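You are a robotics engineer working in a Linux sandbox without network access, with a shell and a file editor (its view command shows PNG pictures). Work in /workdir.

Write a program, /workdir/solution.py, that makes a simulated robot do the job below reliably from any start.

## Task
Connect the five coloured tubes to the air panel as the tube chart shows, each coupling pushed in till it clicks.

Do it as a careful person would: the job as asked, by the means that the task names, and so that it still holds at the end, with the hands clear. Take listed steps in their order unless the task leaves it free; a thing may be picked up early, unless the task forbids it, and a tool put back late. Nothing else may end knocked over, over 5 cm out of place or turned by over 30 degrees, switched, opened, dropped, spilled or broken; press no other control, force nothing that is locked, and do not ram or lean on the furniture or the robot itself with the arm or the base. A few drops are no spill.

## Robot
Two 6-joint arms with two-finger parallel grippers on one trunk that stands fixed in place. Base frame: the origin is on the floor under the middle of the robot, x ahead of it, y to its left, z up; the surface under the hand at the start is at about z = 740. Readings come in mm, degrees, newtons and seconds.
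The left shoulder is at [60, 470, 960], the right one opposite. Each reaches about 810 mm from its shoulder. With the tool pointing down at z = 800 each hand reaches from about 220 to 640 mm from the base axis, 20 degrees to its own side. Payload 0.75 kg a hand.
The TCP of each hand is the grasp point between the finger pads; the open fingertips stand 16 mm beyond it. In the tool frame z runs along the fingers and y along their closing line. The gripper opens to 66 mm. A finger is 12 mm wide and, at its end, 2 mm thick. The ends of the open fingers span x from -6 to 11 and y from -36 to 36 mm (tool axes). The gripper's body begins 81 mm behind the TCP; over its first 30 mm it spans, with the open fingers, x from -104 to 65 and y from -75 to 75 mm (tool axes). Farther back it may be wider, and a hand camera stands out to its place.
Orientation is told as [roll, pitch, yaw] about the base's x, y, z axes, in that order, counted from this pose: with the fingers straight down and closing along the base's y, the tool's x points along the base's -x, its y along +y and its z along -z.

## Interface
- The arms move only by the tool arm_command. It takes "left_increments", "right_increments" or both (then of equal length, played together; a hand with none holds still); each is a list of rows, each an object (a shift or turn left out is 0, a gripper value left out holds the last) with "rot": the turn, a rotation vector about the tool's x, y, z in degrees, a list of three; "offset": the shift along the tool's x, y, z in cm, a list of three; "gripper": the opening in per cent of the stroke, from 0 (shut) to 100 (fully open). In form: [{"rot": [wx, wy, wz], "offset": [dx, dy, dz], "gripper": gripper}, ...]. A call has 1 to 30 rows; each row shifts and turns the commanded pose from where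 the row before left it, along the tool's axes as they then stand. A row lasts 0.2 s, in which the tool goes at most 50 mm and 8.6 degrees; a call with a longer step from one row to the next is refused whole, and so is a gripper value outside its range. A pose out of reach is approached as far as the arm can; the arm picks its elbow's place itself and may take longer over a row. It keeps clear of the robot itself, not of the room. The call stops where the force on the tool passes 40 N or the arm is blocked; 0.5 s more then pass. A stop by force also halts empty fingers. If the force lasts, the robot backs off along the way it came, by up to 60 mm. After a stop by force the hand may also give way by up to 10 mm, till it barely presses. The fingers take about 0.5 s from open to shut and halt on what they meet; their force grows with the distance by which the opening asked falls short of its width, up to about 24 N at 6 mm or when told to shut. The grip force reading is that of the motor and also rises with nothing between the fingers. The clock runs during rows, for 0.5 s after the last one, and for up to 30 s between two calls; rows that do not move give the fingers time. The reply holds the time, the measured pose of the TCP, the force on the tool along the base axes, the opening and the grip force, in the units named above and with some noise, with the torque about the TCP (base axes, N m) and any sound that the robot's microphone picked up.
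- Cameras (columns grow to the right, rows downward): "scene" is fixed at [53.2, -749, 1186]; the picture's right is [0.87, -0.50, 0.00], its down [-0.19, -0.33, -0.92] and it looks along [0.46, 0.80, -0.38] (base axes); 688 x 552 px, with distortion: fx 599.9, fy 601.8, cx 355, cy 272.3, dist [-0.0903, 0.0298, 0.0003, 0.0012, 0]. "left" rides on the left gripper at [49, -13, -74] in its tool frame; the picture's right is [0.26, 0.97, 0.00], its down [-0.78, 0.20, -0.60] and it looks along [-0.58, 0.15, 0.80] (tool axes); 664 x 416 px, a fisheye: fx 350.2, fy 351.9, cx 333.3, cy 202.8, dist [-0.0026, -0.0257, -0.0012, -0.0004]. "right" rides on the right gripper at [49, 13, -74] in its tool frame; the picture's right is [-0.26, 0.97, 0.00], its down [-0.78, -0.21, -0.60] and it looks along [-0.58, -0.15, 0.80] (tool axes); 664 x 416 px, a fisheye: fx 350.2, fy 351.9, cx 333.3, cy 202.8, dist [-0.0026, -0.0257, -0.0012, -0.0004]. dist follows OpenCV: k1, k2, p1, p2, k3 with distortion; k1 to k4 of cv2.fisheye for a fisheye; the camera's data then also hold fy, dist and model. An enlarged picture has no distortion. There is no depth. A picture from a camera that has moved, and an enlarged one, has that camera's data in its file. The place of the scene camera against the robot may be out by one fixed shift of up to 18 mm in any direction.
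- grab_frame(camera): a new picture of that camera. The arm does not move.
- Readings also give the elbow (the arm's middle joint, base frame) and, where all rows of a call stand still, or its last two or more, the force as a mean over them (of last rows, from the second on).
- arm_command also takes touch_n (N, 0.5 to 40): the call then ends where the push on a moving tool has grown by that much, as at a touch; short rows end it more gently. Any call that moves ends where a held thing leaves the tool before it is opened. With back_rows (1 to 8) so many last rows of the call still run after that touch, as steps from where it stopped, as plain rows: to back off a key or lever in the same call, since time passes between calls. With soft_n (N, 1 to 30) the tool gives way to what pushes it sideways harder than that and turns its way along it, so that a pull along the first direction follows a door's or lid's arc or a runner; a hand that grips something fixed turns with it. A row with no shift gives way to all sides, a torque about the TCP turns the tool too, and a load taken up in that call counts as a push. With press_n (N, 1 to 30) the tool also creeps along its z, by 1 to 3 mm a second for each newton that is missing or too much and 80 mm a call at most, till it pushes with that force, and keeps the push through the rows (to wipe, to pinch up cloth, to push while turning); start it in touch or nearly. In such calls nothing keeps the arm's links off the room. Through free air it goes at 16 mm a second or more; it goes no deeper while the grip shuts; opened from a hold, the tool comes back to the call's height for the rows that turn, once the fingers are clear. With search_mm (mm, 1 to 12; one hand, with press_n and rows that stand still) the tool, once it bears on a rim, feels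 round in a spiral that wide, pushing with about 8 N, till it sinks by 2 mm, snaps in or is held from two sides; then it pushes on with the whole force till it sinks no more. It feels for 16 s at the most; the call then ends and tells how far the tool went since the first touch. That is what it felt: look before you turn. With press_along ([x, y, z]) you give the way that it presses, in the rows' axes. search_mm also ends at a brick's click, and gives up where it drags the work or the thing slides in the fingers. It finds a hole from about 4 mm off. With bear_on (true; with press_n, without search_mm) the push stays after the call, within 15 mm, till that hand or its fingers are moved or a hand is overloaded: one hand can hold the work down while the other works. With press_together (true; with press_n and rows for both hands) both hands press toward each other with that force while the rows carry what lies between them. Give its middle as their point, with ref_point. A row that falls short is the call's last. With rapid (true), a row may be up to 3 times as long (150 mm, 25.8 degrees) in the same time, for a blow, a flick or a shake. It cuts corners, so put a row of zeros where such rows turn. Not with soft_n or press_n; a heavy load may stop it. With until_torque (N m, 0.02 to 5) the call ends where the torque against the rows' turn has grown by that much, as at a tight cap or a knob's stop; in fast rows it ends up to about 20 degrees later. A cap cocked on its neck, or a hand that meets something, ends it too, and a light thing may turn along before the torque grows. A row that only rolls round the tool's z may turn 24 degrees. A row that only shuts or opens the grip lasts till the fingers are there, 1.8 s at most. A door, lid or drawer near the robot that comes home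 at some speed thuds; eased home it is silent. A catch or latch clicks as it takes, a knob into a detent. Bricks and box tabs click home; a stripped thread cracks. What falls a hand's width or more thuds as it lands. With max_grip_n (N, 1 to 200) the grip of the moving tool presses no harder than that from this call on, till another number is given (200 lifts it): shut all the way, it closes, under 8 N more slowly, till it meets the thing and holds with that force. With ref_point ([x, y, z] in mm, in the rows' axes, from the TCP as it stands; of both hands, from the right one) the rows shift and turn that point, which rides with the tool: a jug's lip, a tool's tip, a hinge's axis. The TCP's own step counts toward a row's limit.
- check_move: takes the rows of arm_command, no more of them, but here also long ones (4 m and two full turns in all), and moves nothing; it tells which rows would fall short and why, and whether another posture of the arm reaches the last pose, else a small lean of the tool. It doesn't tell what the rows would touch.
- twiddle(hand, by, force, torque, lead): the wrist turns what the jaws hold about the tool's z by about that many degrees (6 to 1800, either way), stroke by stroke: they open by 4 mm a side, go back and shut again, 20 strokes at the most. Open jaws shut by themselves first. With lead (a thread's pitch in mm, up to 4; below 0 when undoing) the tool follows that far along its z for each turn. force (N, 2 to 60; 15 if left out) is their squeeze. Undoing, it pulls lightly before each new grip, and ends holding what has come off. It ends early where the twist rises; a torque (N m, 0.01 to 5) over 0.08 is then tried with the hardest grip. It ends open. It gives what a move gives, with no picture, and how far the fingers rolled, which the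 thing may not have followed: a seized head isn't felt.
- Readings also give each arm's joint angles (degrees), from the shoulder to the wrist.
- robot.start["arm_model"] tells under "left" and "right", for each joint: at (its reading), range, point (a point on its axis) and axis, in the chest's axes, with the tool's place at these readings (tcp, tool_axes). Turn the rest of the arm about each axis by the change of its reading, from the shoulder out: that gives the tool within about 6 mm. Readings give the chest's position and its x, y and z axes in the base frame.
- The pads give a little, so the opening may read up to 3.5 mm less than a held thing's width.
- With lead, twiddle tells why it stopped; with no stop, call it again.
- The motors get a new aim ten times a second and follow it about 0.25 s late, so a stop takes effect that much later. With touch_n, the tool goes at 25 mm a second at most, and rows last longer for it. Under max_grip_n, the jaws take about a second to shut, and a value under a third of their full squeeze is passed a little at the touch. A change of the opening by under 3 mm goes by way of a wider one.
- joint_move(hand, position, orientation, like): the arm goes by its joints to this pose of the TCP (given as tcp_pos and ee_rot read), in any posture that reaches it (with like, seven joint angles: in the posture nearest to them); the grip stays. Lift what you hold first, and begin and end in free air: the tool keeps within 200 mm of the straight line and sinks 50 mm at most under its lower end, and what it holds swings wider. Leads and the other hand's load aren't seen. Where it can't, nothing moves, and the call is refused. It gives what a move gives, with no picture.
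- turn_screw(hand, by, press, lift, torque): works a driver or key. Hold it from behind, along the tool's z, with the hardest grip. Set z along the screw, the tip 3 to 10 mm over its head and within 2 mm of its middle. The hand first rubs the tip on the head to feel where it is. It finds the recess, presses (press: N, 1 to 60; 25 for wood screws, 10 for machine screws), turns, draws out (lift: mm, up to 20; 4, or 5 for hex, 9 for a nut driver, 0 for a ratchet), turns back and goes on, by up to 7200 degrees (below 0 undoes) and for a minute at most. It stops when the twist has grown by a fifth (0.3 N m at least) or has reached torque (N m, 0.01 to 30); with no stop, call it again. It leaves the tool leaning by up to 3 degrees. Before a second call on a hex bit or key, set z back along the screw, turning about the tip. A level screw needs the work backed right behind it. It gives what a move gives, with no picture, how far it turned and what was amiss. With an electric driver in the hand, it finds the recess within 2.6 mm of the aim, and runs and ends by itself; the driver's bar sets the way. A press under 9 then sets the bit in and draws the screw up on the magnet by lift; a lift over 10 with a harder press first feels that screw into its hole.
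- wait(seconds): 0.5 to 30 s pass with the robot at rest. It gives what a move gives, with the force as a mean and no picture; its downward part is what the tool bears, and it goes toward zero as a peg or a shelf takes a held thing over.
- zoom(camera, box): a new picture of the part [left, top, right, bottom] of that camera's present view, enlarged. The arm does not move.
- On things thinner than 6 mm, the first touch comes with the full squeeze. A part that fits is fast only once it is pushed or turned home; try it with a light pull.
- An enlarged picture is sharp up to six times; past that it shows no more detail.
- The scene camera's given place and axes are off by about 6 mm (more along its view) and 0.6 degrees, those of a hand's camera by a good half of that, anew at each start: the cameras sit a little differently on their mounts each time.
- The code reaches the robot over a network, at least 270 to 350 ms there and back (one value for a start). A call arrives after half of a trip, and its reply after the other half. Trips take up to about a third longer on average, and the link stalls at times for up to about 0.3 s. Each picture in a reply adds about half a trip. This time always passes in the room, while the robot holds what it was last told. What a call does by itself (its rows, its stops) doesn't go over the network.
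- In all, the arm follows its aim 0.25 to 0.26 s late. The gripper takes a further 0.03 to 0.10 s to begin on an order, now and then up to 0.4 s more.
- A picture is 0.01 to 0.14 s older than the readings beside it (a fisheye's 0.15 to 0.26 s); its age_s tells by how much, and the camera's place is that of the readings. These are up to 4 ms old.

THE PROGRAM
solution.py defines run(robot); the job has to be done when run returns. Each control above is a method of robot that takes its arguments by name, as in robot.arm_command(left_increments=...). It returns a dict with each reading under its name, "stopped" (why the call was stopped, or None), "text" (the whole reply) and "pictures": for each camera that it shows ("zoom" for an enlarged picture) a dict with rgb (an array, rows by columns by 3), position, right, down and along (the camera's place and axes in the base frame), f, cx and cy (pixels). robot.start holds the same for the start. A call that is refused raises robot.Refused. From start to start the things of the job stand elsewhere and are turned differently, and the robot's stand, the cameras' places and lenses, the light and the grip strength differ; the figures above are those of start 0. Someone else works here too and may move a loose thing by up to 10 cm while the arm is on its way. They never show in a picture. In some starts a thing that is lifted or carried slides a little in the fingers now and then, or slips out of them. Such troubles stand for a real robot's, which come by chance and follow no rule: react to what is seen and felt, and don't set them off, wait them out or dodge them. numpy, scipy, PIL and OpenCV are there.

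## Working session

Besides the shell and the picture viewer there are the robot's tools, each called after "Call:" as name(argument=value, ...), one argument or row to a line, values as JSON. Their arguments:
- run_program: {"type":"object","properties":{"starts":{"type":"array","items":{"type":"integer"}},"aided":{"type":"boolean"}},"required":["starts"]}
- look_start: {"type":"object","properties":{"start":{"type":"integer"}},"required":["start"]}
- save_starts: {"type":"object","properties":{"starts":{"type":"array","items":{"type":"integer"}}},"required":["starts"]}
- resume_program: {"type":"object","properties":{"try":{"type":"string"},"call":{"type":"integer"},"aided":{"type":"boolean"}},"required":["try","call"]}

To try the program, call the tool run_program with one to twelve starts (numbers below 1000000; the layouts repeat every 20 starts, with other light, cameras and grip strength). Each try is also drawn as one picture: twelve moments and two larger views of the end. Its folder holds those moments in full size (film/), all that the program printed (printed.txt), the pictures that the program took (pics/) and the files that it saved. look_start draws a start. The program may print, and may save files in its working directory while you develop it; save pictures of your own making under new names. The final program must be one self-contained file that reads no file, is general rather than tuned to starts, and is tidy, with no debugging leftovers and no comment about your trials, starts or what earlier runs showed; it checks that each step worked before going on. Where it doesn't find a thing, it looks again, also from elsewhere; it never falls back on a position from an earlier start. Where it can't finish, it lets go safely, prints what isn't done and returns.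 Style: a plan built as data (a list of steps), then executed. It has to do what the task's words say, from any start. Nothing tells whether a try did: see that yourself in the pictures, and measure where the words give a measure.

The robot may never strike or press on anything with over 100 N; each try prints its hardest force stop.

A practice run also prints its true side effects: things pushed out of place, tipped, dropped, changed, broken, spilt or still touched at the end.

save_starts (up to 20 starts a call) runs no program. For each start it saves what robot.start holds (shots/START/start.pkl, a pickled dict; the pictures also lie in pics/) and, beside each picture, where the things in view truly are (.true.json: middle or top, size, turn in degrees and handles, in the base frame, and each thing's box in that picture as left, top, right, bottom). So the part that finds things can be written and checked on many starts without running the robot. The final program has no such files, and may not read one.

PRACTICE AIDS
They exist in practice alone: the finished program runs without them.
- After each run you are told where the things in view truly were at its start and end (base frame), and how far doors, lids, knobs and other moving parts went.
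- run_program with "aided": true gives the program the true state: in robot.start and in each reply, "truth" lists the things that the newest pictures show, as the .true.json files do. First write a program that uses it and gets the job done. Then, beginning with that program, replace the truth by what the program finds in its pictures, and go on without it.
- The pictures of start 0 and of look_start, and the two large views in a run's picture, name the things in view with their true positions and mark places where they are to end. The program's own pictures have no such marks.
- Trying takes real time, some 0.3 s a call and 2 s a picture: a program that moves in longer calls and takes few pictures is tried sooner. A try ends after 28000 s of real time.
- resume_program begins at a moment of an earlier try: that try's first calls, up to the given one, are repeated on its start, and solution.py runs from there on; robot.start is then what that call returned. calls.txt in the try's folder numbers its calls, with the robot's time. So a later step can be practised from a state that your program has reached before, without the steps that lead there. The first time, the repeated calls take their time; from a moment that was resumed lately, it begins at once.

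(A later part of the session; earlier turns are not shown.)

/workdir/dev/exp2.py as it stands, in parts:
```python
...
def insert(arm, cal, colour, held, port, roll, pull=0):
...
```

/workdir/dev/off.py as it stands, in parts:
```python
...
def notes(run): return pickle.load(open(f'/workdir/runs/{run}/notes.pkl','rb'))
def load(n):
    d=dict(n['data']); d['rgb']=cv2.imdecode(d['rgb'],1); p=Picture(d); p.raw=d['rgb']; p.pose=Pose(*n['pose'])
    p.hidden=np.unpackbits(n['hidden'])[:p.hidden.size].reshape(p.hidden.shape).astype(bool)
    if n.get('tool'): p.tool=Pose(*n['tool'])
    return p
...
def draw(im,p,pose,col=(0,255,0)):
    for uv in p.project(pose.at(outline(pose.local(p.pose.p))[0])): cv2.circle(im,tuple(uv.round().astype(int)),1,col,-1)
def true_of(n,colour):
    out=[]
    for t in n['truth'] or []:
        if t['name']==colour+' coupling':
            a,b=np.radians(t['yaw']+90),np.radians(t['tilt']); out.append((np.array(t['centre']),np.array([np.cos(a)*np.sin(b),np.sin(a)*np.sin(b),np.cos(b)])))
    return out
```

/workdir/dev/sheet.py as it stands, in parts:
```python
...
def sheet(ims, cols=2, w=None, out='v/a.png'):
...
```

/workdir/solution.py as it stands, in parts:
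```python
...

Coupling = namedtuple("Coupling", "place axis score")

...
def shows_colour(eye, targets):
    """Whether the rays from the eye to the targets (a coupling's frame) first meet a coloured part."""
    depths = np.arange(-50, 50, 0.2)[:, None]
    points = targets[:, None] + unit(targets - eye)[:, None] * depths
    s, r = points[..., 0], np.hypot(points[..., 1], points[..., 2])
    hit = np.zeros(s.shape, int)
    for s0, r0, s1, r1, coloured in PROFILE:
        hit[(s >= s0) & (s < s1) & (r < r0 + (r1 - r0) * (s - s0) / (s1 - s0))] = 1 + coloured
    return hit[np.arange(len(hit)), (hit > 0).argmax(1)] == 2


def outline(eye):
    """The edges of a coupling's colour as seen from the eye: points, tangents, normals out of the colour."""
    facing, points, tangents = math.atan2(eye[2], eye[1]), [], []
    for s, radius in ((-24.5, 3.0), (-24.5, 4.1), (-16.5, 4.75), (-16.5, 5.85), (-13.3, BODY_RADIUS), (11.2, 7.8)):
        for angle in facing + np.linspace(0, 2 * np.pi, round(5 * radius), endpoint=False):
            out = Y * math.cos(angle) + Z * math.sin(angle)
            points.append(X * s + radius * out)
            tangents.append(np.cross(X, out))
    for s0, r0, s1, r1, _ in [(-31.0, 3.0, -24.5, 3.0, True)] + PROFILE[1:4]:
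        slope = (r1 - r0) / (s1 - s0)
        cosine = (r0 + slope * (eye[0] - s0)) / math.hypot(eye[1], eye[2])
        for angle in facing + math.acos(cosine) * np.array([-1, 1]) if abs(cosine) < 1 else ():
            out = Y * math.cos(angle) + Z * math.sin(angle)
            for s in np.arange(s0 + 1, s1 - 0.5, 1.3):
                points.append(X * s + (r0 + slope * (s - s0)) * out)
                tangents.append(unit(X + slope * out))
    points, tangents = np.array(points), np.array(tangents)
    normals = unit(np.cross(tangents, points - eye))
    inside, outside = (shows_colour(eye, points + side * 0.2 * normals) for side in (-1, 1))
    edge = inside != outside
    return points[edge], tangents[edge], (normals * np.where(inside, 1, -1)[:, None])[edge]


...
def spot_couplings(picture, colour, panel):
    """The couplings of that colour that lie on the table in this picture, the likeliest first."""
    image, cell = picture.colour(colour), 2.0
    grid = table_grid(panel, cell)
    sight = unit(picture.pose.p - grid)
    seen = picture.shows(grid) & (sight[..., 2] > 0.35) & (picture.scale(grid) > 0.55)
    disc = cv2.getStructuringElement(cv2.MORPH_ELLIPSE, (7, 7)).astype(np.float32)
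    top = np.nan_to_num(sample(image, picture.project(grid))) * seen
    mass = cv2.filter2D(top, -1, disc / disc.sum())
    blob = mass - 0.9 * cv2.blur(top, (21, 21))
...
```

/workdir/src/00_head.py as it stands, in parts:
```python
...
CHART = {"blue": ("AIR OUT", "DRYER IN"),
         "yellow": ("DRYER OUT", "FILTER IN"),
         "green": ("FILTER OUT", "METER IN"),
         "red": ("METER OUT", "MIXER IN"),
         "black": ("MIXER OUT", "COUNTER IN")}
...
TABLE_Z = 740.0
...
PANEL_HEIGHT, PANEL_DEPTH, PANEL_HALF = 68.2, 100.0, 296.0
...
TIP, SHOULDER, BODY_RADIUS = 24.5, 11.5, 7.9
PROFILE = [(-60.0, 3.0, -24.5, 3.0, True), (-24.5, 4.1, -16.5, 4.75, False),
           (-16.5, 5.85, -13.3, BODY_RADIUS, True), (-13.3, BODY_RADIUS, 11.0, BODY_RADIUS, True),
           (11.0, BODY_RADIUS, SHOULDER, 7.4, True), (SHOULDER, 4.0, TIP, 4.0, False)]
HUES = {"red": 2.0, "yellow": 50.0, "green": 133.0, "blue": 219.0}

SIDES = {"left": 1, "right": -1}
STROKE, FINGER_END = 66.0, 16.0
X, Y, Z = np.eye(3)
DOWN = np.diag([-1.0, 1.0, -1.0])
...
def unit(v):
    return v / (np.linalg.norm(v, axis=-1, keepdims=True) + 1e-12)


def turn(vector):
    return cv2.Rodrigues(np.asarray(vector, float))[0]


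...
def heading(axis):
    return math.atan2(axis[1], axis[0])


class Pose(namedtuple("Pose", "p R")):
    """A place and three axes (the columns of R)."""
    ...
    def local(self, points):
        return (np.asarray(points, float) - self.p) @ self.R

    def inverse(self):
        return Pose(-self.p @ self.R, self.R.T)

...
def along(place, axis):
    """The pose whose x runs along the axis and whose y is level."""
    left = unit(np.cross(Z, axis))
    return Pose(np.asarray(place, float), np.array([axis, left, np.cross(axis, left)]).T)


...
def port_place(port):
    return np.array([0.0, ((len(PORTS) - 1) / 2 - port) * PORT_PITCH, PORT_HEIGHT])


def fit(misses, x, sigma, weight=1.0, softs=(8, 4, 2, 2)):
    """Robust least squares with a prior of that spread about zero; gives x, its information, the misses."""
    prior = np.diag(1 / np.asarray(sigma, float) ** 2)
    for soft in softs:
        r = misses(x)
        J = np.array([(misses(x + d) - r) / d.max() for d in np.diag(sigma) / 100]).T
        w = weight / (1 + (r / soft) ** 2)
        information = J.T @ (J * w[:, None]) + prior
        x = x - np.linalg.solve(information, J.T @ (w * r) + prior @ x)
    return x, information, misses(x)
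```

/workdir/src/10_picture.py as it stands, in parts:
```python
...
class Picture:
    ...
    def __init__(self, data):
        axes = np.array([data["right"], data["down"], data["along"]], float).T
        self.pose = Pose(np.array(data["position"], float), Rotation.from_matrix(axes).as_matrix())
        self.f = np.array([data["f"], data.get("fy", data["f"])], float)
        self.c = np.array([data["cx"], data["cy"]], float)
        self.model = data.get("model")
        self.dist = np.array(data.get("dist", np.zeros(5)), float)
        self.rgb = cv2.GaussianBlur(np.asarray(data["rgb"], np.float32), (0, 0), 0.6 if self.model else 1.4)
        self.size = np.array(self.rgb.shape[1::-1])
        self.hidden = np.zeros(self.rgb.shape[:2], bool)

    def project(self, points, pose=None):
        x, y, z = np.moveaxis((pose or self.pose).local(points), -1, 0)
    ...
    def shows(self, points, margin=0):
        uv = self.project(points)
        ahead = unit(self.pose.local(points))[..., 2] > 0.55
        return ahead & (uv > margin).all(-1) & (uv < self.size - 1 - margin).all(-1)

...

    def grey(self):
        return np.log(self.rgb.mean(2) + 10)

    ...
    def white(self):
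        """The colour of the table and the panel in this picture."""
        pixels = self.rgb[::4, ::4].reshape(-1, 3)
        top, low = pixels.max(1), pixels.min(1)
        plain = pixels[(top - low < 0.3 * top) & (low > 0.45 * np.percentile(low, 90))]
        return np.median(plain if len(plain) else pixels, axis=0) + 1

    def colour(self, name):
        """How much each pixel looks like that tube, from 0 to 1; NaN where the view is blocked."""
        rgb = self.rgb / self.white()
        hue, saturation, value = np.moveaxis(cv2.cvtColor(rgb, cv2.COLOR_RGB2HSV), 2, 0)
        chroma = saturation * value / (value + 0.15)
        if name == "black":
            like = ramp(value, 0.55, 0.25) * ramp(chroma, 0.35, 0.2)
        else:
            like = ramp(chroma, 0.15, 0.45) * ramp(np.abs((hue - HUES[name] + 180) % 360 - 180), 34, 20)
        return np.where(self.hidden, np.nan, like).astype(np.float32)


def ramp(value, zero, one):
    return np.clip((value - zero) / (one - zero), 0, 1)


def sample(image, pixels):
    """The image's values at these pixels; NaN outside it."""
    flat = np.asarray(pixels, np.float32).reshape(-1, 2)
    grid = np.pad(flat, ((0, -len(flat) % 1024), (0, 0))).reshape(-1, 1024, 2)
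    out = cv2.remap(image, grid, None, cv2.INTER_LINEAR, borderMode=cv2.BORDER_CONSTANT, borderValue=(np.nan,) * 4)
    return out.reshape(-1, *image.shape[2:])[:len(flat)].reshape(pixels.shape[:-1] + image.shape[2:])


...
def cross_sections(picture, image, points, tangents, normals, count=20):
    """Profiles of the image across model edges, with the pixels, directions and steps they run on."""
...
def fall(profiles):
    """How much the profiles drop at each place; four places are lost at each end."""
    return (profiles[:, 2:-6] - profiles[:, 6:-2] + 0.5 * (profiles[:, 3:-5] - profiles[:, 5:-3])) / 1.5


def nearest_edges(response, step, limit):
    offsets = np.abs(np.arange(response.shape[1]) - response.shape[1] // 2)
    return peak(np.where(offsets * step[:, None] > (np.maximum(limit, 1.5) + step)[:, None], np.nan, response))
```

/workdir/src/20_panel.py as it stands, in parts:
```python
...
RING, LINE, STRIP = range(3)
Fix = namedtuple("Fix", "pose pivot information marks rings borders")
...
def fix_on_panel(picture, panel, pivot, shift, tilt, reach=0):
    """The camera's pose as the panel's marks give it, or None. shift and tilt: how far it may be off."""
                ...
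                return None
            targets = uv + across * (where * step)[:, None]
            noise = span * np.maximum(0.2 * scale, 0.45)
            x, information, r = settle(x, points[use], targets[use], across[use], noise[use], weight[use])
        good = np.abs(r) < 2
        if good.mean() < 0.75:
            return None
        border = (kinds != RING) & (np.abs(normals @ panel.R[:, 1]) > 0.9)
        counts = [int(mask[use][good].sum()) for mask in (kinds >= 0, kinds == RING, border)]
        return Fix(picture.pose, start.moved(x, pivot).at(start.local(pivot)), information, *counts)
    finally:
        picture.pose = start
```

View /workdir/v/a.png

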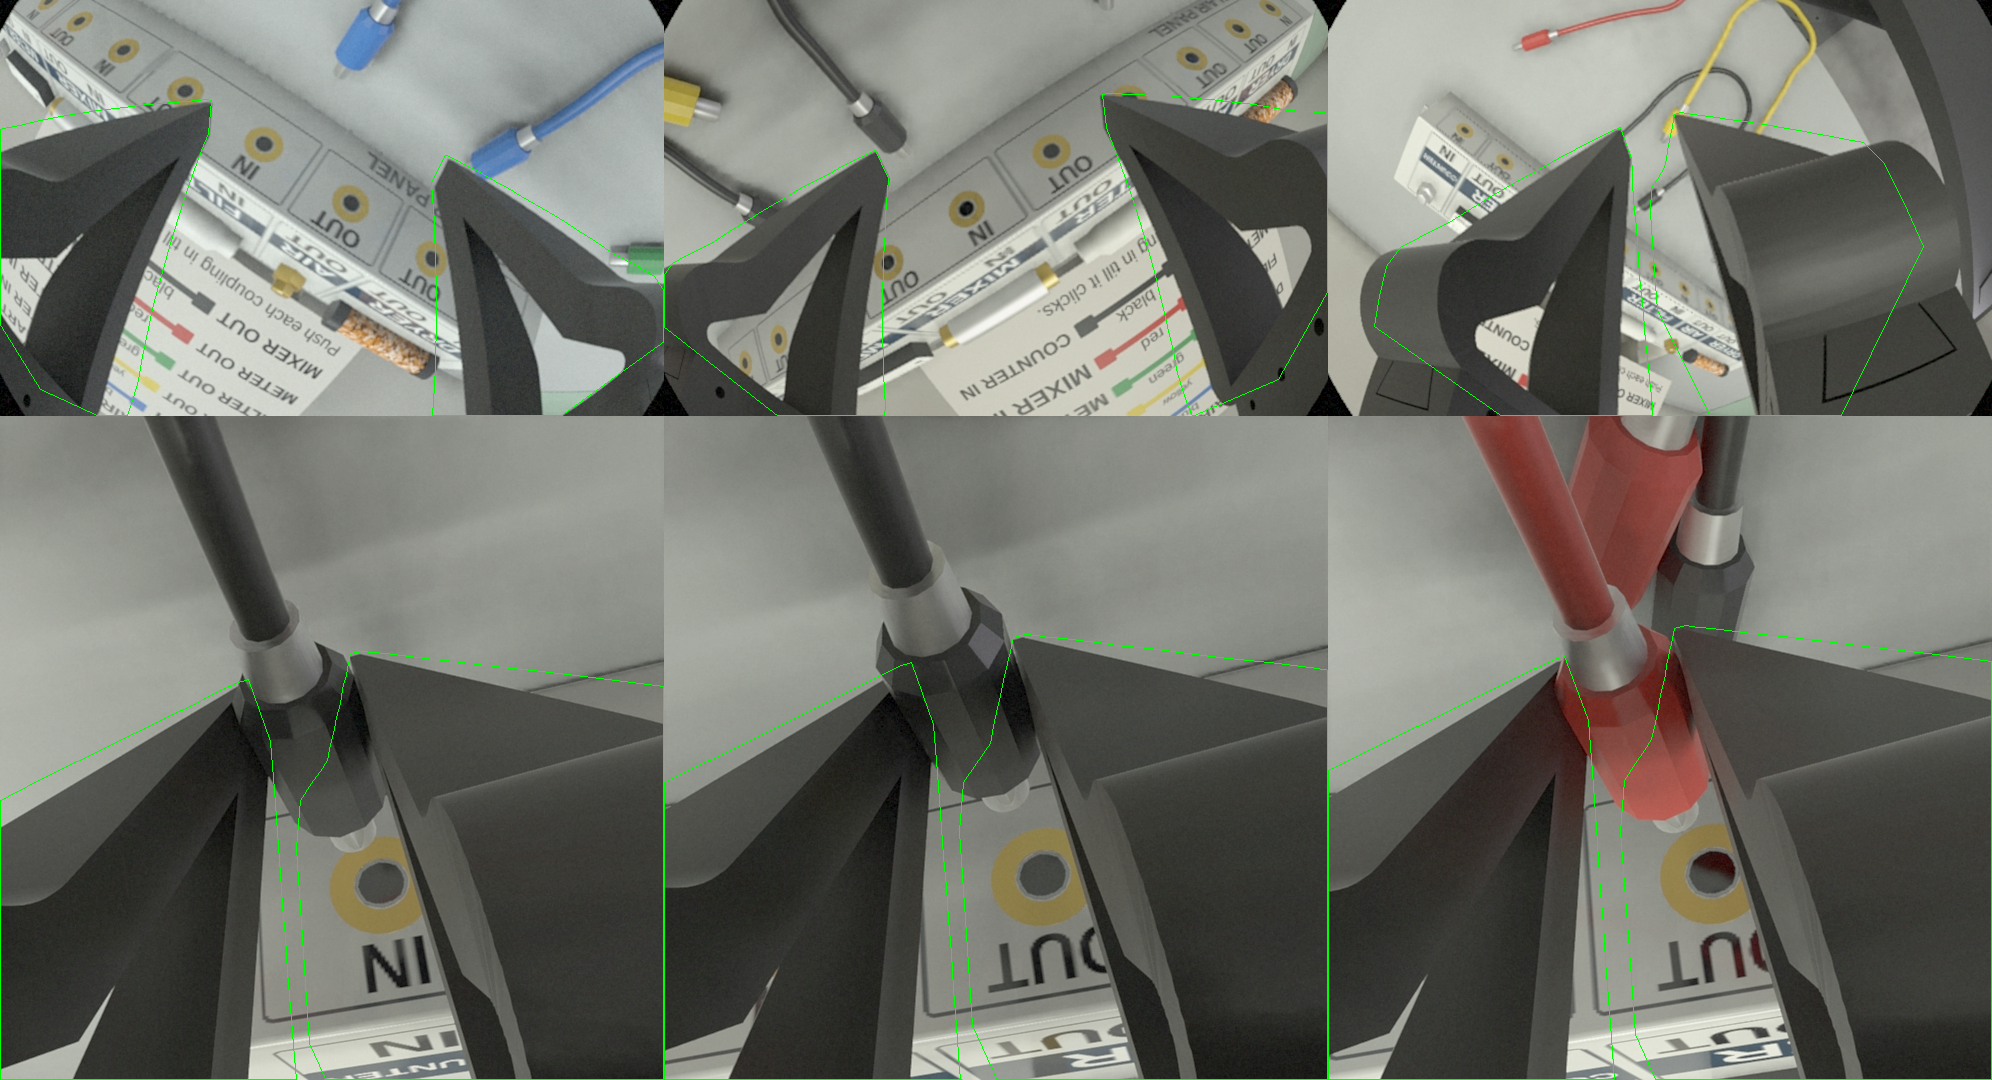

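```bash
cd /workdir && python3 - <<'EOF'
import re
h=open('src/00_head.py').read()
h=h.replace('''SIDES = {"left": 1, "right": -1}
STROKE, FINGER_END = 66.0, 16.0
''','''# A finger in the tool's axes, from its tip back: (z, front x, back x, inner y, outer y beside the opening).
FINGER = np.array([(16, -0.5, 9.5, 0, 1.5), (-32, -21, 22, 4.5, 21), (-46, -27, 28, 5.5, 21), (-60, -27, 28, 6, 21)])
PAD = np.array([4.3, 0.0, 8.0])
STROKE, NARROW = 66.0, 26.0
SIDES = {"left": 1, "right": -1}
''')
h=h.replace('''def fit(misses''','''def lattice(*ranges):
    """All combinations of the values, one to a row."""
    return np.stack(np.meshgrid(*ranges, indexing="ij"), -1).reshape(-1, len(ranges)).astype(float)


def finger_at(z):
    return [np.interp(-z, -FINGER[:, 0], column) for column in FINGER.T[1:]]


def intrusion(points, opening):
    """How deep points (tool axes) lie within the hand's outline; below 0 they are clear of it."""
    x, y, z = points.T
    front, back, _, outer = finger_at(z)
    front, back = np.where(z < -82, -112, front), np.where(z < -60, 62, back)
    half = np.where(z < -60, 75, opening / 2 + outer)
    return np.min([x - front, back - x, half - np.abs(y), FINGER[0, 0] - z], axis=0)


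def fit(misses''')
h=h.replace('''HUES = {''','''SEATED = 12.5
HUES = {''')
open('src/00_head.py','w').write(h)

p=open('src/10_picture.py').read()
p=p.replace('''        self.hidden = np.zeros(self.rgb.shape[:2], bool)
''','''        self.hidden = np.zeros(self.rgb.shape[:2], bool)
        self.colours = {}
''')
p=p.replace('''    def grey(self):''','''    def hide_fingers(self, tool, opening):
        """Mark the pixels that the hand's own fingers cover."""
        depths, margin = np.arange(16.5, -75, -4.0), 0.5
        mask = np.zeros(self.hidden.shape, np.uint8)
        for side in (-1, 1):
            slices = [[(x, side * (opening / 2 + y), z) for x in (front - margin, back + margin) for y in (inner - margin, outer + margin)]
                      for z, front, back, inner, outer in zip(depths, *finger_at(depths))]
            corners = np.clip(self.project(tool.at(slices)), -9000, 9000).round().astype(np.int32)
            for near, far in zip(corners[:-1], corners[1:]):
                cv2.fillConvexPoly(mask, cv2.convexHull(np.r_[near, far]), 1)
        self.hidden = mask > 0

    def grey(self):''')
p=p.replace('''        pixels = self.rgb[::4, ::4].reshape(-1, 3)
''','''        pixels = self.rgb[::4, ::4][~self.hidden[::4, ::4]]
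''')
p=p[:p.index('    def colour(self, name):')]+'''    def colour(self, name):
        """How much each pixel looks like that tube, from 0 to 1; NaN where the view is blocked."""
        if not self.colours:
            hue, saturation, value = np.moveaxis(cv2.cvtColor(self.rgb / self.white(), cv2.COLOR_RGB2HSV), 2, 0)
            chroma = saturation * value / (value + 0.15)
            like = {key: ramp(chroma, 0.15, 0.45) * ramp(np.abs((hue - own + 180) % 360 - 180), 34, 20) for key, own in HUES.items()}
            like["black"] = ramp(value, 0.55, 0.25) * ramp(chroma, 0.35, 0.2)
            self.colours = {key: np.where(self.hidden, np.nan, image).astype(np.float32) for key, image in like.items()}
        return self.colours[name]


'''+p[p.index('def ramp('):]
open('src/10_picture.py','w').write(p)

q=open('src/20_panel.py').read()
q=q.replace('''        counts = [int(mask[use][good].sum()) for mask in (kinds >= 0, kinds == RING, border)]
        return Fix(picture.pose, start.moved(x, pivot).at(start.local(pivot)), information, *counts)
''','''        marks, rings, borders = (int(mask[use][good].sum()) for mask in (kinds >= 0, kinds == RING, border))
        missed = int((border & np.isfinite(sample(image, uv)[:, 0])).sum()) - borders
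        return Fix(picture.pose, start.moved(x, pivot).at(start.local(pivot)), information, marks, rings, borders - missed)
''')
open('src/20_panel.py','w').write(q)
EOF
cat > src/30_coupling.py <<'EOF'

# ---------------------------------------------------------------- the couplings

Coupling = namedtuple("Coupling", "place axis score")

# Where a coupling shows its colour and where it doesn't: (spots along and across it, radius there, coloured, weight).
PATTERN = [(lattice((-11, -7, -3, 1, 5, 8), (-5.5, 0, 5.5)), BODY_RADIUS, True, 3.0),
           (lattice((-21.5, -19.5), (-1.5, 0, 1.5)), 4.4, False, 1.5),
           (lattice((-27, -30, -33), (0,)), 3.0, True, 1.5),
           (lattice((19, 22, 27), (-1.5, 1.5)), 4.0, False, 1.5),
           (lattice((-10, -3, 4, 9), (-11, 11)), 0.0, False, 1.5),
           (lattice((-31, -25, 21, 26), (-7.5, 7.5)), 0.0, False, 1.0)]


def likeness(picture, colour, places, axes):
    """How well couplings of that colour at these places, pointing along these axes, match the picture: -1 to 1."""
    sight = picture.pose.p - places
    near = unit(sight - axes * (sight * axes).sum(1, keepdims=True))
    side = np.cross(axes, near)
    total = 0.0
    for at, radius, coloured, weight in PATTERN:
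        rise = np.sqrt(np.maximum(radius ** 2 - at[:, 1:] ** 2, 0))
        points = places[:, None] + axes[:, None] * at[:, :1] + side[:, None] * at[:, 1:] + near[:, None] * rise
        agreement = np.nan_to_num(2 * sample(picture.colour(colour), picture.project(points)) - 1).mean(1)
        total = total + weight * (agreement if coloured else -agreement)
    return total / sum(group[3] for group in PATTERN)


def match(picture, colour, pose):
    return float(likeness(picture, colour, pose.p[None], pose.R[None, :, 0])[0])


def shows_colour(eye, targets):
    """Whether the rays from the eye to the targets (a coupling's frame) first meet a coloured part."""
    depths = np.arange(-50, 50, 0.2)[:, None]
    points = targets[:, None] + unit(targets - eye)[:, None] * depths
    s, r = points[..., 0], np.hypot(points[..., 1], points[..., 2])
    hit = np.zeros(s.shape, int)
    for s0, r0, s1, r1, coloured in PROFILE:
        hit[(s >= s0) & (s < s1) & (r < r0 + (r1 - r0) * (s - s0) / (s1 - s0))] = 1 + coloured
    return hit[np.arange(len(hit)), (hit > 0).argmax(1)] == 2


def outline(eye):
    """The edges of a coupling's colour as seen from the eye: points, tangents, normals out of the colour."""
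    facing, points, tangents = math.atan2(eye[2], eye[1]), [], []
    for s, radius in ((-24.5, 3.0), (-24.5, 4.1), (-16.5, 4.75), (-16.5, 5.85), (-13.3, BODY_RADIUS), (11.2, 7.8)):
        for angle in facing + np.linspace(0, 2 * np.pi, round(5 * radius), endpoint=False):
            out = Y * math.cos(angle) + Z * math.sin(angle)
            points.append(X * s + radius * out)
            tangents.append(np.cross(X, out))
    for s0, r0, s1, r1, _ in [(-31.0, 3.0, -24.5, 3.0, True)] + PROFILE[1:4]:
        slope = (r1 - r0) / (s1 - s0)
        cosine = (r0 + slope * (eye[0] - s0)) / math.hypot(eye[1], eye[2])
        for angle in facing + math.acos(cosine) * np.array([-1, 1]) if abs(cosine) < 1 else ():
            out = Y * math.cos(angle) + Z * math.sin(angle)
            for s in np.arange(s0 + 1, s1 - 0.5, 1.3):
                points.append(X * s + (r0 + slope * (s - s0)) * out)
                tangents.append(unit(X + slope * out))
    points, tangents = np.array(points), np.array(tangents)
    normals = unit(np.cross(tangents, points - eye))
    inside, outside = (shows_colour(eye, points + side * 0.2 * normals) for side in (-1, 1))
    edge = inside != outside
    return points[edge], tangents[edge], (normals * np.where(inside, 1, -1)[:, None])[edge]


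def refine_coupling(pictures, colour, guess, expected, sigma):
    """Fit a coupling's outline to the pictures, from a guess and with a prior about the expected pose.

    sigma: the prior's spread along the expected pose's x, y, z and about its y and z.
    Gives the pose (x toward the nose) and the share of the outline in view that was found."""
    def posed(x):
        return expected @ Pose(x[:3], turn([0, x[3], x[4]]))

    def misses(x):
        return np.concatenate([((picture.project(posed(x).at(points)) - targets) * across).sum(1) / noise
                               for picture, points, targets, across, noise in edges])

    axis = guess.R[:, 0] @ expected.R
    swing = unit(np.cross(X, axis)) * math.acos(min(1, axis[0]))
    x = np.r_[expected.local(guess.p), swing[1:]]
    for count, span in enumerate((3.0, 2.5, 2.0, 1.5, 1.0, 0.7, 0.7)):
        pose, edges, weights, in_view = posed(x), [], [], 0
        if count % 3 == 0:
            outlines = [outline(pose.local(picture.pose.p)) for picture in pictures]
        for picture, (points, tangents, normals) in zip(pictures, outlines):
            profiles, uv, across, step, weight = cross_sections(
                picture, picture.colour(colour), pose.at(points), tangents @ pose.R.T, normals @ pose.R.T)
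            scale, response = picture.scale(pose.at(points)), fall(profiles)
            where, height = nearest_edges(response, step, span * scale)
            clear = np.isfinite(response[:, response.shape[1] // 2])
            use = clear & (height > 0.15)
            targets, noise = uv + across * (where * step)[:, None], span * np.maximum(0.25 * scale, 0.6)
            edges.append((picture, points[use], targets[use], across[use], noise[use]))
            weights.append((weight * ramp(height, 0, 0.4))[use])
            in_view += clear.sum()
        if sum(map(len, weights)) < 12:
            return guess, 0.0
        x, _, r = fit(misses, x, sigma, np.concatenate(weights), (4, 2, 1.5))
    return posed(x), float((np.abs(r) < 2).sum() / max(in_view, 40))


def spot_couplings(picture, colour, panel):
    """The couplings of that colour that lie on the table in this picture, the likeliest first."""
    x, y = np.meshgrid(np.arange(-330, 120, 2.0), np.arange(-660, 660, 2.0), indexing="ij")
    grid = panel.at(np.stack([x, y, np.full(x.shape, BODY_RADIUS)], -1))
    seen = ((x < 0) | (np.abs(y) > PANEL_HALF)) & in_plain_view(picture, grid)
    disc = cv2.getStructuringElement(cv2.MORPH_ELLIPSE, (7, 7)).astype(np.float32)
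    top = np.nan_to_num(sample(picture.colour(colour), picture.project(grid))) * seen
    mass = cv2.filter2D(top, -1, disc / disc.sum())
    blob = mass - 0.9 * cv2.blur(top, (21, 21))
    peaks = np.argwhere((blob == cv2.dilate(blob, np.ones((7, 7)))) & (mass > 0.55) & (blob > 0.25))
    steps = lattice(np.arange(-7.5, 12.6, 2.5), (-3, 0, 3), np.radians(np.arange(0, 360, 10)))
    axes = np.c_[np.cos(steps[:, 2]), np.sin(steps[:, 2]), np.zeros(len(steps))]
    shifts = axes * steps[:, :1] + np.cross(Z, axes) * steps[:, 1:2]
    found = []
    for i, j in sorted(peaks, key=lambda at: -blob[tuple(at)])[:10]:
        scores = likeness(picture, colour, grid[i, j] + shifts, axes)
        best = scores.argmax()
        if scores[best] > 0.45:
            guess = along(grid[i, j] + shifts[best], axes[best])
            pose, share = refine_coupling([picture], colour, guess, guess, (5, 5, 2.0, 0.08, 0.2))
            score = match(picture, colour, pose)
            if score < scores[best] - 0.1:
                pose, score = guess, scores[best]
            found.append(Coupling(pose.p, pose.R[:, 0], 0.7 * score + 0.3 * share))
    return distinct(found)


def in_plain_view(picture, points):
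    steep = unit(picture.pose.p - points)[..., 2] > 0.35
    return picture.shows(points) & steep & (picture.scale(points) > 0.55)


def distinct(couplings):
    kept = []
    for coupling in sorted(couplings, key=lambda c: -c.score):
        if all(np.linalg.norm(coupling.place - other.place) > (22 if coupling.axis @ other.axis < -0.5 else 13) for other in kept):
            kept.append(coupling)
    return kept


def triangulate(first, second, colour, coupling):
    """The pose of a coupling that the first picture shows, with its height and slope from the second."""
    sight = unit(first.pose.p - coupling.place)
    steps = lattice(np.arange(-16, 70, 2.0), np.radians(np.arange(-40, 41, 5)))
    places = coupling.place + steps[:, :1] * sight
    axes = Rotation.from_rotvec(steps[:, 1:] * unit(np.cross(coupling.axis, sight))).apply(coupling.axis)
    scores = sum(likeness(picture, colour, places, axes) for picture in (first, second))
    scores -= 0.002 * np.abs(places[:, 2] - TABLE_Z - BODY_RADIUS) + 0.15 * np.abs(axes[:, 2])
    guess = along(places[scores.argmax()], axes[scores.argmax()])
    return refine_coupling([first, second], colour, guess, guess, (5, 5, 5, 0.15, 0.2))


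def in_fingers(place, axis):
    """The pose (tool axes) of a coupling that the flat fingers have closed on."""
    axis = unit(axis * [1, 0, 1])
    return Pose(place * [1, 0, 1], np.array([axis, Y, np.cross(axis, Y)]).T)


def find_held(picture, colour, held):
    """Where the coupling sits in the fingers (tool axes), and the share of its outline that was found."""
    expected = picture.tool @ held
    steps = lattice(np.arange(-16, 16.1, 2), np.arange(-8, 6.1, 2), np.radians(np.arange(-40, 41, 5)))
    places = expected.at(steps[:, :1] * X + steps[:, 1:2] * Z)
    axes = (np.cos(steps[:, 2:]) * X + np.sin(steps[:, 2:]) * Z) @ expected.R.T
    best = (likeness(picture, colour, places, axes) - np.abs(steps) @ [0.002, 0.01, 0.05]).argmax()
    moved = picture.tool @ in_fingers(picture.tool.local(places[best]), axes[best] @ picture.tool.R)
    fits = [refine_coupling([picture], colour, guess, guess, (4, 1.0, 2, 0.15, 0.02)) for guess in (expected, moved)]
    pose, share = fits[0] if fits[0][1] > fits[1][1] - 0.05 else fits[1]
    return picture.tool.inverse() @ pose, share


def clutter(picture, colour, own):
    """An image of all tubes and couplings, less the own one: a list of (point, radius) along it."""
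    mask = np.ones(picture.hidden.shape, np.float32)
    for point, radius in own:
        cv2.circle(mask, tuple(picture.project(point).round().astype(int).tolist()), round(radius * picture.scale(point)), 0, -1)
    return np.max([picture.colour(name) * (mask if name == colour else 1) for name in CHART], axis=0)


def crowding(views, tool, opening):
    """How much of other things (mm^3) lies where the fingers are to go, by all of the (picture, clutter) views."""
    points = lattice(np.arange(-18, 21, 2), np.arange(-31, 32, 2), np.arange(-25, 14, 2))
    points = points[intrusion(points, opening) > -1]
    filled = np.ones(len(points))
    for picture, image in views:
        filled = np.fmin(filled, sample(image, picture.project(tool.at(points))))
    between = np.abs(points[:, 1]) < opening / 2 + 2
    return float(8 * (filled > 0.5) @ np.where(between, 1.0, 0.2))


def trace_tube(picture, colour, coupling):
    """Points 5 mm apart on a tube that lies on the table, from its coupling on."""
    start = (coupling.place - TIP * coupling.axis) * [1, 1, 0] + Z * (TABLE_Z + 4)
    paths, angles, scores = start[None, None], np.array([heading(-coupling.axis)]), np.zeros(1)
    bends = np.radians([-18, -9, -4, 0, 4, 9, 18])
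    for _ in range(26):
        angles = (angles[:, None] + bends).ravel()
        ways = np.c_[np.cos(angles), np.sin(angles), np.zeros(len(angles))]
        paths = np.repeat(paths, len(bends), axis=0)
        paths = np.concatenate([paths, paths[:, -1:] + 5 * ways[:, None]], axis=1)
        across = paths[:, -1:] + np.cross(Z, ways)[:, None] * np.array([-2, 0, 2])[:, None]
        on_tube = np.nan_to_num(sample(picture.colour(colour), picture.project(across))).mean(1)
        scores = (scores[:, None] - 2 * bends ** 2).ravel() + on_tube
        keep = np.argsort(-scores)[:150]
        paths, angles, scores = paths[keep], angles[keep], scores[keep]
    return paths[0]
EOF
cat > dev/t16.py <<'EOF'
import sys; sys.path.insert(0,'dev'); from off import *
N=notes('012_start0'); ims=[]; G=np.array([3.3,-2,0.2])
for n in N:
    if n['tag'] in('held','pre','prezoom','after'):
        p=load(n); p.hide_fingers(p.tool,n['width']); c=n['colour']; panel=Pose(*n['panel']); im=(255*(bgr(p)/255)**0.6).astype(np.uint8)
        cv2.drawContours(im,cv2.findContours(p.hidden.astype(np.uint8),cv2.RETR_LIST,cv2.CHAIN_APPROX_NONE)[0],-1,(255,0,0),1)
        if n['tag']=='held':
            h,share=find_held(p,c,Pose(*n['held'])); pose=p.tool@h; t=min(true_of(n,c),key=lambda t:np.linalg.norm(t[0]-pose.p))
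            print('held',c,h.p,pose.p-t[0]-G,math.degrees(math.asin(pose.R[2,0])),math.degrees(math.asin(t[1][2])),round(share,2)); draw(im,p,pose); ims.append(im)
            tg=panel.at(port_place(n['port'])); f=fix_on_panel(p,panel,tg,1.5,0.3); print('   port',f and (f.pivot-tg,f[3:]))
        else:
            for col in ([c] if n['tag']=='prezoom' else CHART):
              for k in spot_couplings(p,col,panel):
                T=true_of(n,col); t=min(T,key=lambda t:np.linalg.norm(t[0]-k.place)) if T else (np.zeros(3),X)
                print(n['tag'],col,k.place-t[0]-G,round(math.degrees(heading(k.axis)-heading(t[1]))),round(k.score,2)); draw(im,p,along(k.place,k.axis))
            if n['tag']=='after' and len(ims)<6: ims.append(im)
sheet(ims[:6],3)
EOF
python3 dev/t16.py
```

```text
pre red [-1.4  2.9  2.1] -2 0.98
pre red [-28.2  27.2  -0.1] 153 0.44
pre black [ 2.  -0.5 -3.3] 1 0.86
pre black [ 4.7  3.9 -7.6] 182 0.62
prezoom black [ 2.3 -0.4 -2.9] 1 0.75
held black [-6.2 -0.5 19.9] [ 5.3 -0.1 -3.9] 3.4690773663342127 3.508354649267438e-15 0.79
   port (array([-0.8, -0.3, -0.7]), (32, 25, 0))
after black [ 3.7  0.3 -6.9] -1 0.9
pre blue [ 3.6  3.1 -3.2] -1 0.96
pre blue [-38.2   3.7   0.6] 144 0.42
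pre yellow [-2.4 -2.2  1.9] 1 0.8
pre yellow [-0.7 -2.9  0.9] 5 0.74
pre black [  4.2   4.8 -10. ] 0 0.85
prezoom black [ 3.4  4.2 -8.4] 0 0.78
held black [ 2.4 -1.  12.9] [ 2.4 -0.9 -1.5] -1.6898424918349249 3.000000000000008 0.79
   port (array([-0.5, -0.1, -0.9]), (38, 29, 0))
after blue [ 3.8 -5.9 -0.2] 61 0.5
after red [-0.8  1.6  1.3] -1 0.97
after black [ 2.9 -4.7 -5.2] 0 0.73
after black [ -6.   -2.  -32.1] 160 0.48
after black [-37.2  19.2  -0.1] 190 0.46
pre red [-0.4 -2.3 -1.5] 0 0.98
pre red [-3.4 -4.5 -0.1] -137 0.53
pre black [-13.7  -2.4   5.3] 8 0.66
prezoom red [-0.8 -1.7 -0.5] 0 0.98
held red [-4.  -0.6 15. ] [0.6 0.1 0.6] 0.9612978484541421 3.508354649267438e-15 0.86
   port (array([-0.6, -0.2, -0.6]), (34, 27, -3))
after red [-4.   0.2  3.9] 1 0.85
after red [-43.1  -0.7  -1.1] -110 0.41
after red [-27.6  27.4  -1.3] 152 0.41
after red [ 19.8 -10.1  -1.2] -108 0.37
after black [ 1.2 -0.2 -4.8] 180 0.61
pre red [0.3 0.3 0.1] -4 0.64
pre black [-1.5 -1.3 -0.1] 184 0.65
prezoom red [-1.1  0.8  2.6] 0 0.66
held red [ 0.1 -0.  10.8] [-33.8 165.7   1.5] 0.009809920371589046 1.0000000000000049 0.0
   port None
after blue [ 0.7 -0.4 -0.3] 1 0.84
after blue [ 0.6  0.1 -0.4] 1 0.84
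after yellow [-1.7  6.1 11.1] 0 0.79
after red [-125.3   62.9   -1.1] 217 0.42
after red [-52.   34.9  -1.1] 207 0.32
after black [-122.3   22.2   -1.2] -28 0.43
```

View /workdir/v/a.png

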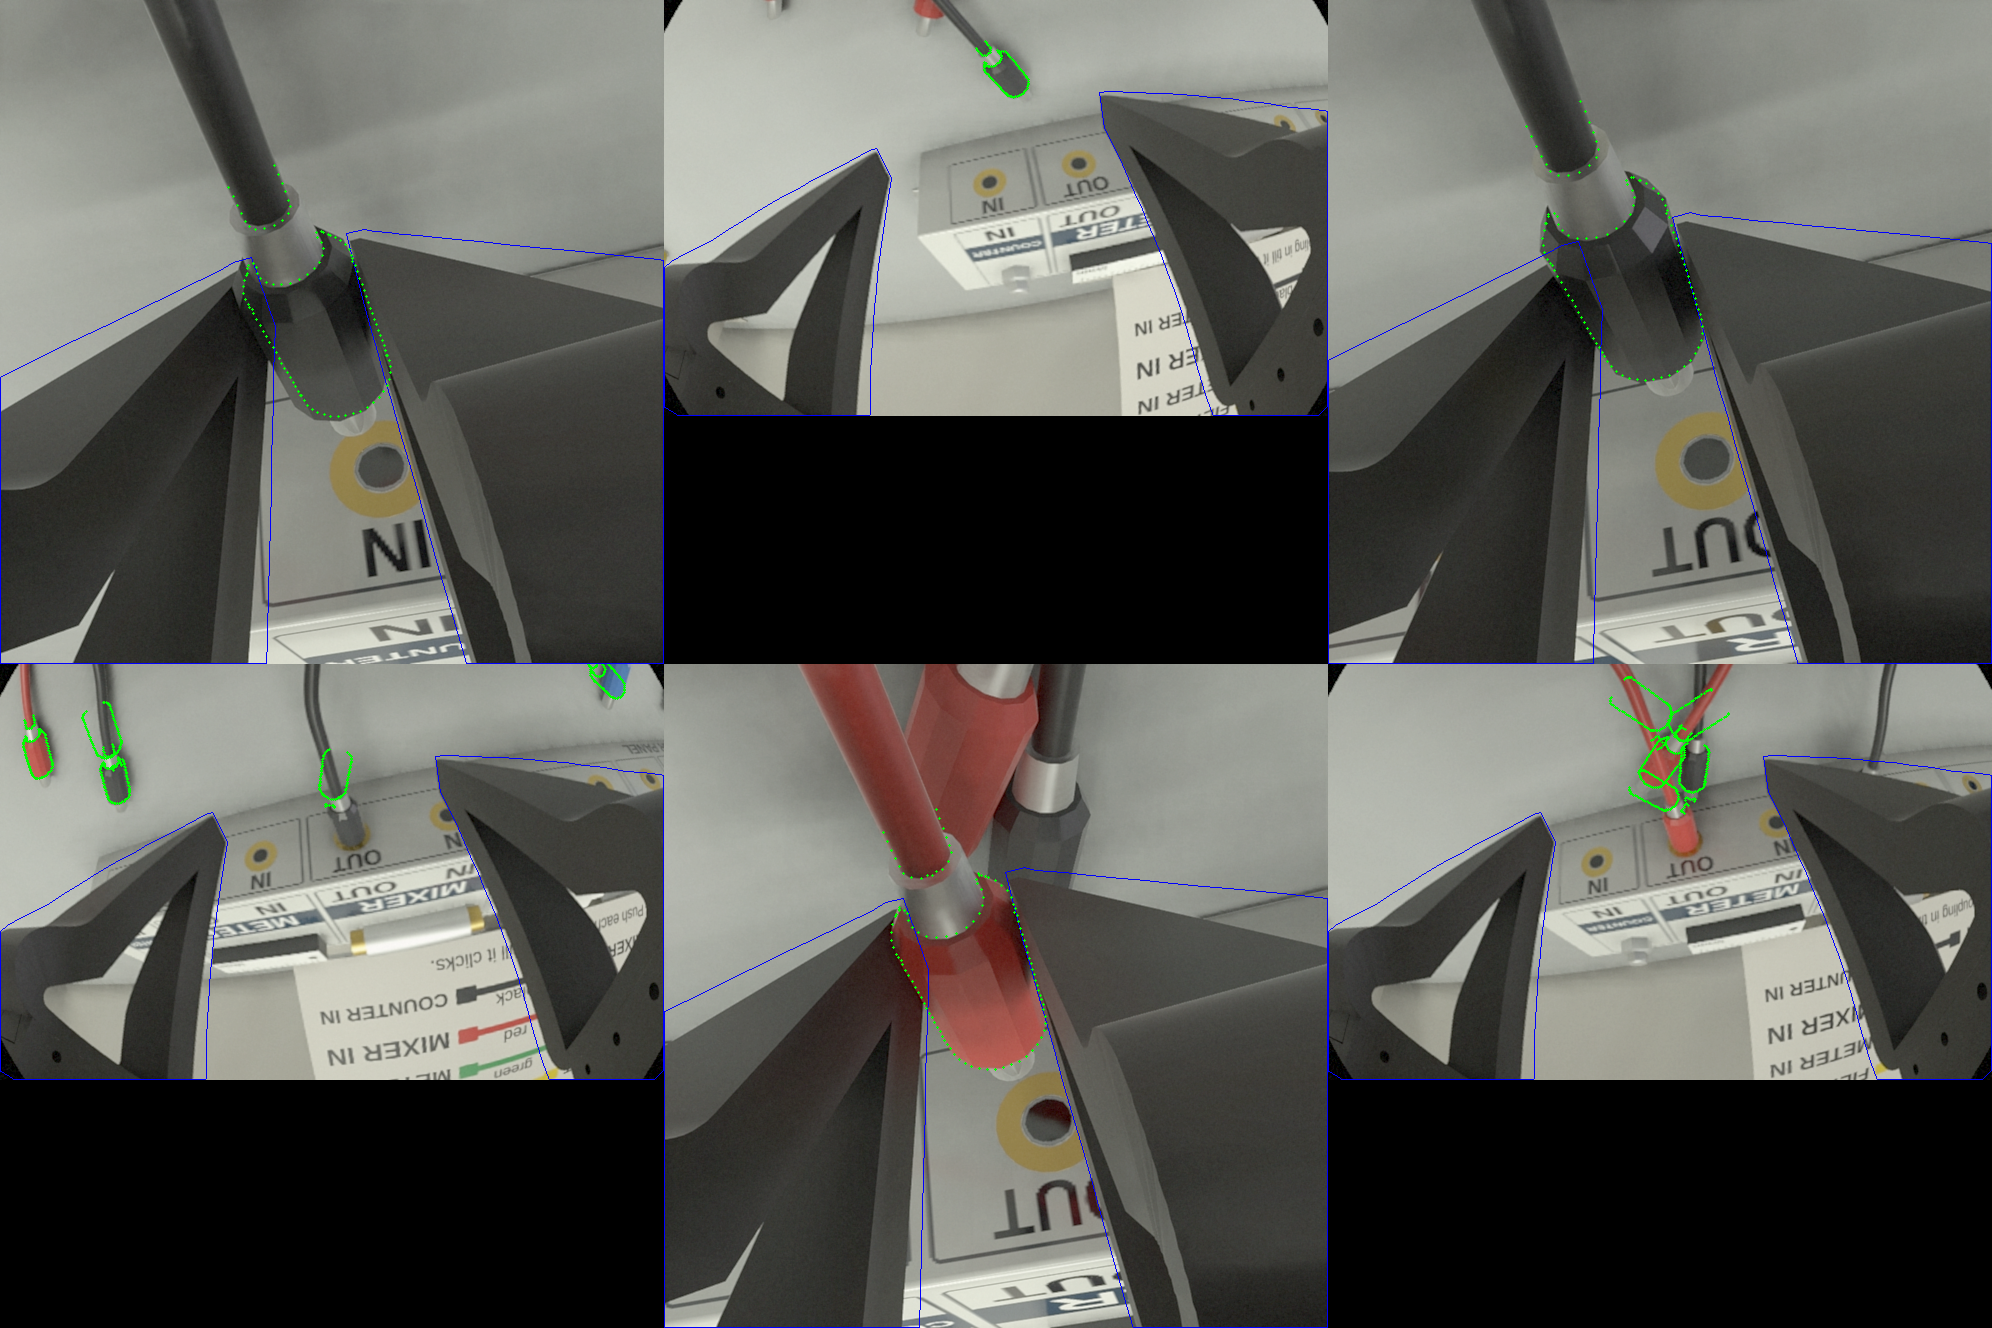

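```bash
cd /workdir && cat > dev/t17.py <<'EOF'
import sys; sys.path.insert(0,'dev'); from off import *
N=notes('012_start0'); ims=[]
sel=[n for n in N if n['tag']=='held'][:1]+[n for n in N if n['tag']=='prezoom'][1:2]+[n for n in N if n['tag']=='after'][1:2]
for n in sel:
    p=load(n); p.hide_fingers(p.tool,n['width']); ims.append(bgr(p)); print(p.white())
for n in sel:
    p=load(n); p.hide_fingers(p.tool,n['width']); v=(p.rgb/p.white()).max(2)
    im=cv2.applyColorMap(np.clip(v*200,0,255).astype(np.uint8),cv2.COLORMAP_TURBO)
    bar=cv2.applyColorMap(np.clip(np.tile(np.floor(np.arange(520)/40)*20+10,(20,1)),0,255).astype(np.uint8),cv2.COLORMAP_TURBO); im[-20:,:520]=bar; ims.append(im)
p=load(sel[0]); print((p.rgb/p.white()).max(2)[400:435,335].round(2).tolist())
p=load(sel[1]); print((p.rgb/p.white()).max(2)[340,270:400:2].round(2).tolist())
sheet(ims,3)
EOF
python3 dev/t17.py | sed -E 's/(\.[0-9]{2})[0-9]+/\1/g'
```

```text
[ 99.7 102.9  94.2]
[127.5 131.3 120.2]
[128.4 130.6 119.4]
[0.36, 0.36, 0.36, 0.36, 0.36, 0.36, 0.36, 0.36, 0.36, 0.37, 0.37, 0.37, 0.37, 0.37, 0.37, 0.37, 0.37, 0.37, 0.40, 0.47, 0.62, 0.82, 1.00, 1.12, 1.15, 1.16, 1.17, 1.16, 1.14, 1.11, 1.04, 0.98, 0.92, 0.88, 0.87]
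[0.31, 0.31, 0.31, 0.31, 0.31, 0.31, 0.30, 0.27, 0.25, 0.25, 0.25, 0.25, 0.27, 0.27, 0.27, 0.25, 0.25, 0.25, 0.27, 0.27, 0.27, 0.31, 0.38, 0.43, 0.44, 0.46, 0.46, 0.46, 0.46, 0.46, 0.46, 0.46, 0.46, 0.46, 0.46, 0.46, 0.40, 0.34, 0.34, 0.34, 0.34, 0.34, 0.34, 0.34, 0.36, 0.41, 0.50, 0.56, 0.66, 0.73, 0.75, 0.75, 0.75, 0.76, 0.77, 0.77, 0.77, 0.77, 0.77, 0.79, 0.79, 0.80, 0.81, 0.81, 0.81]
```

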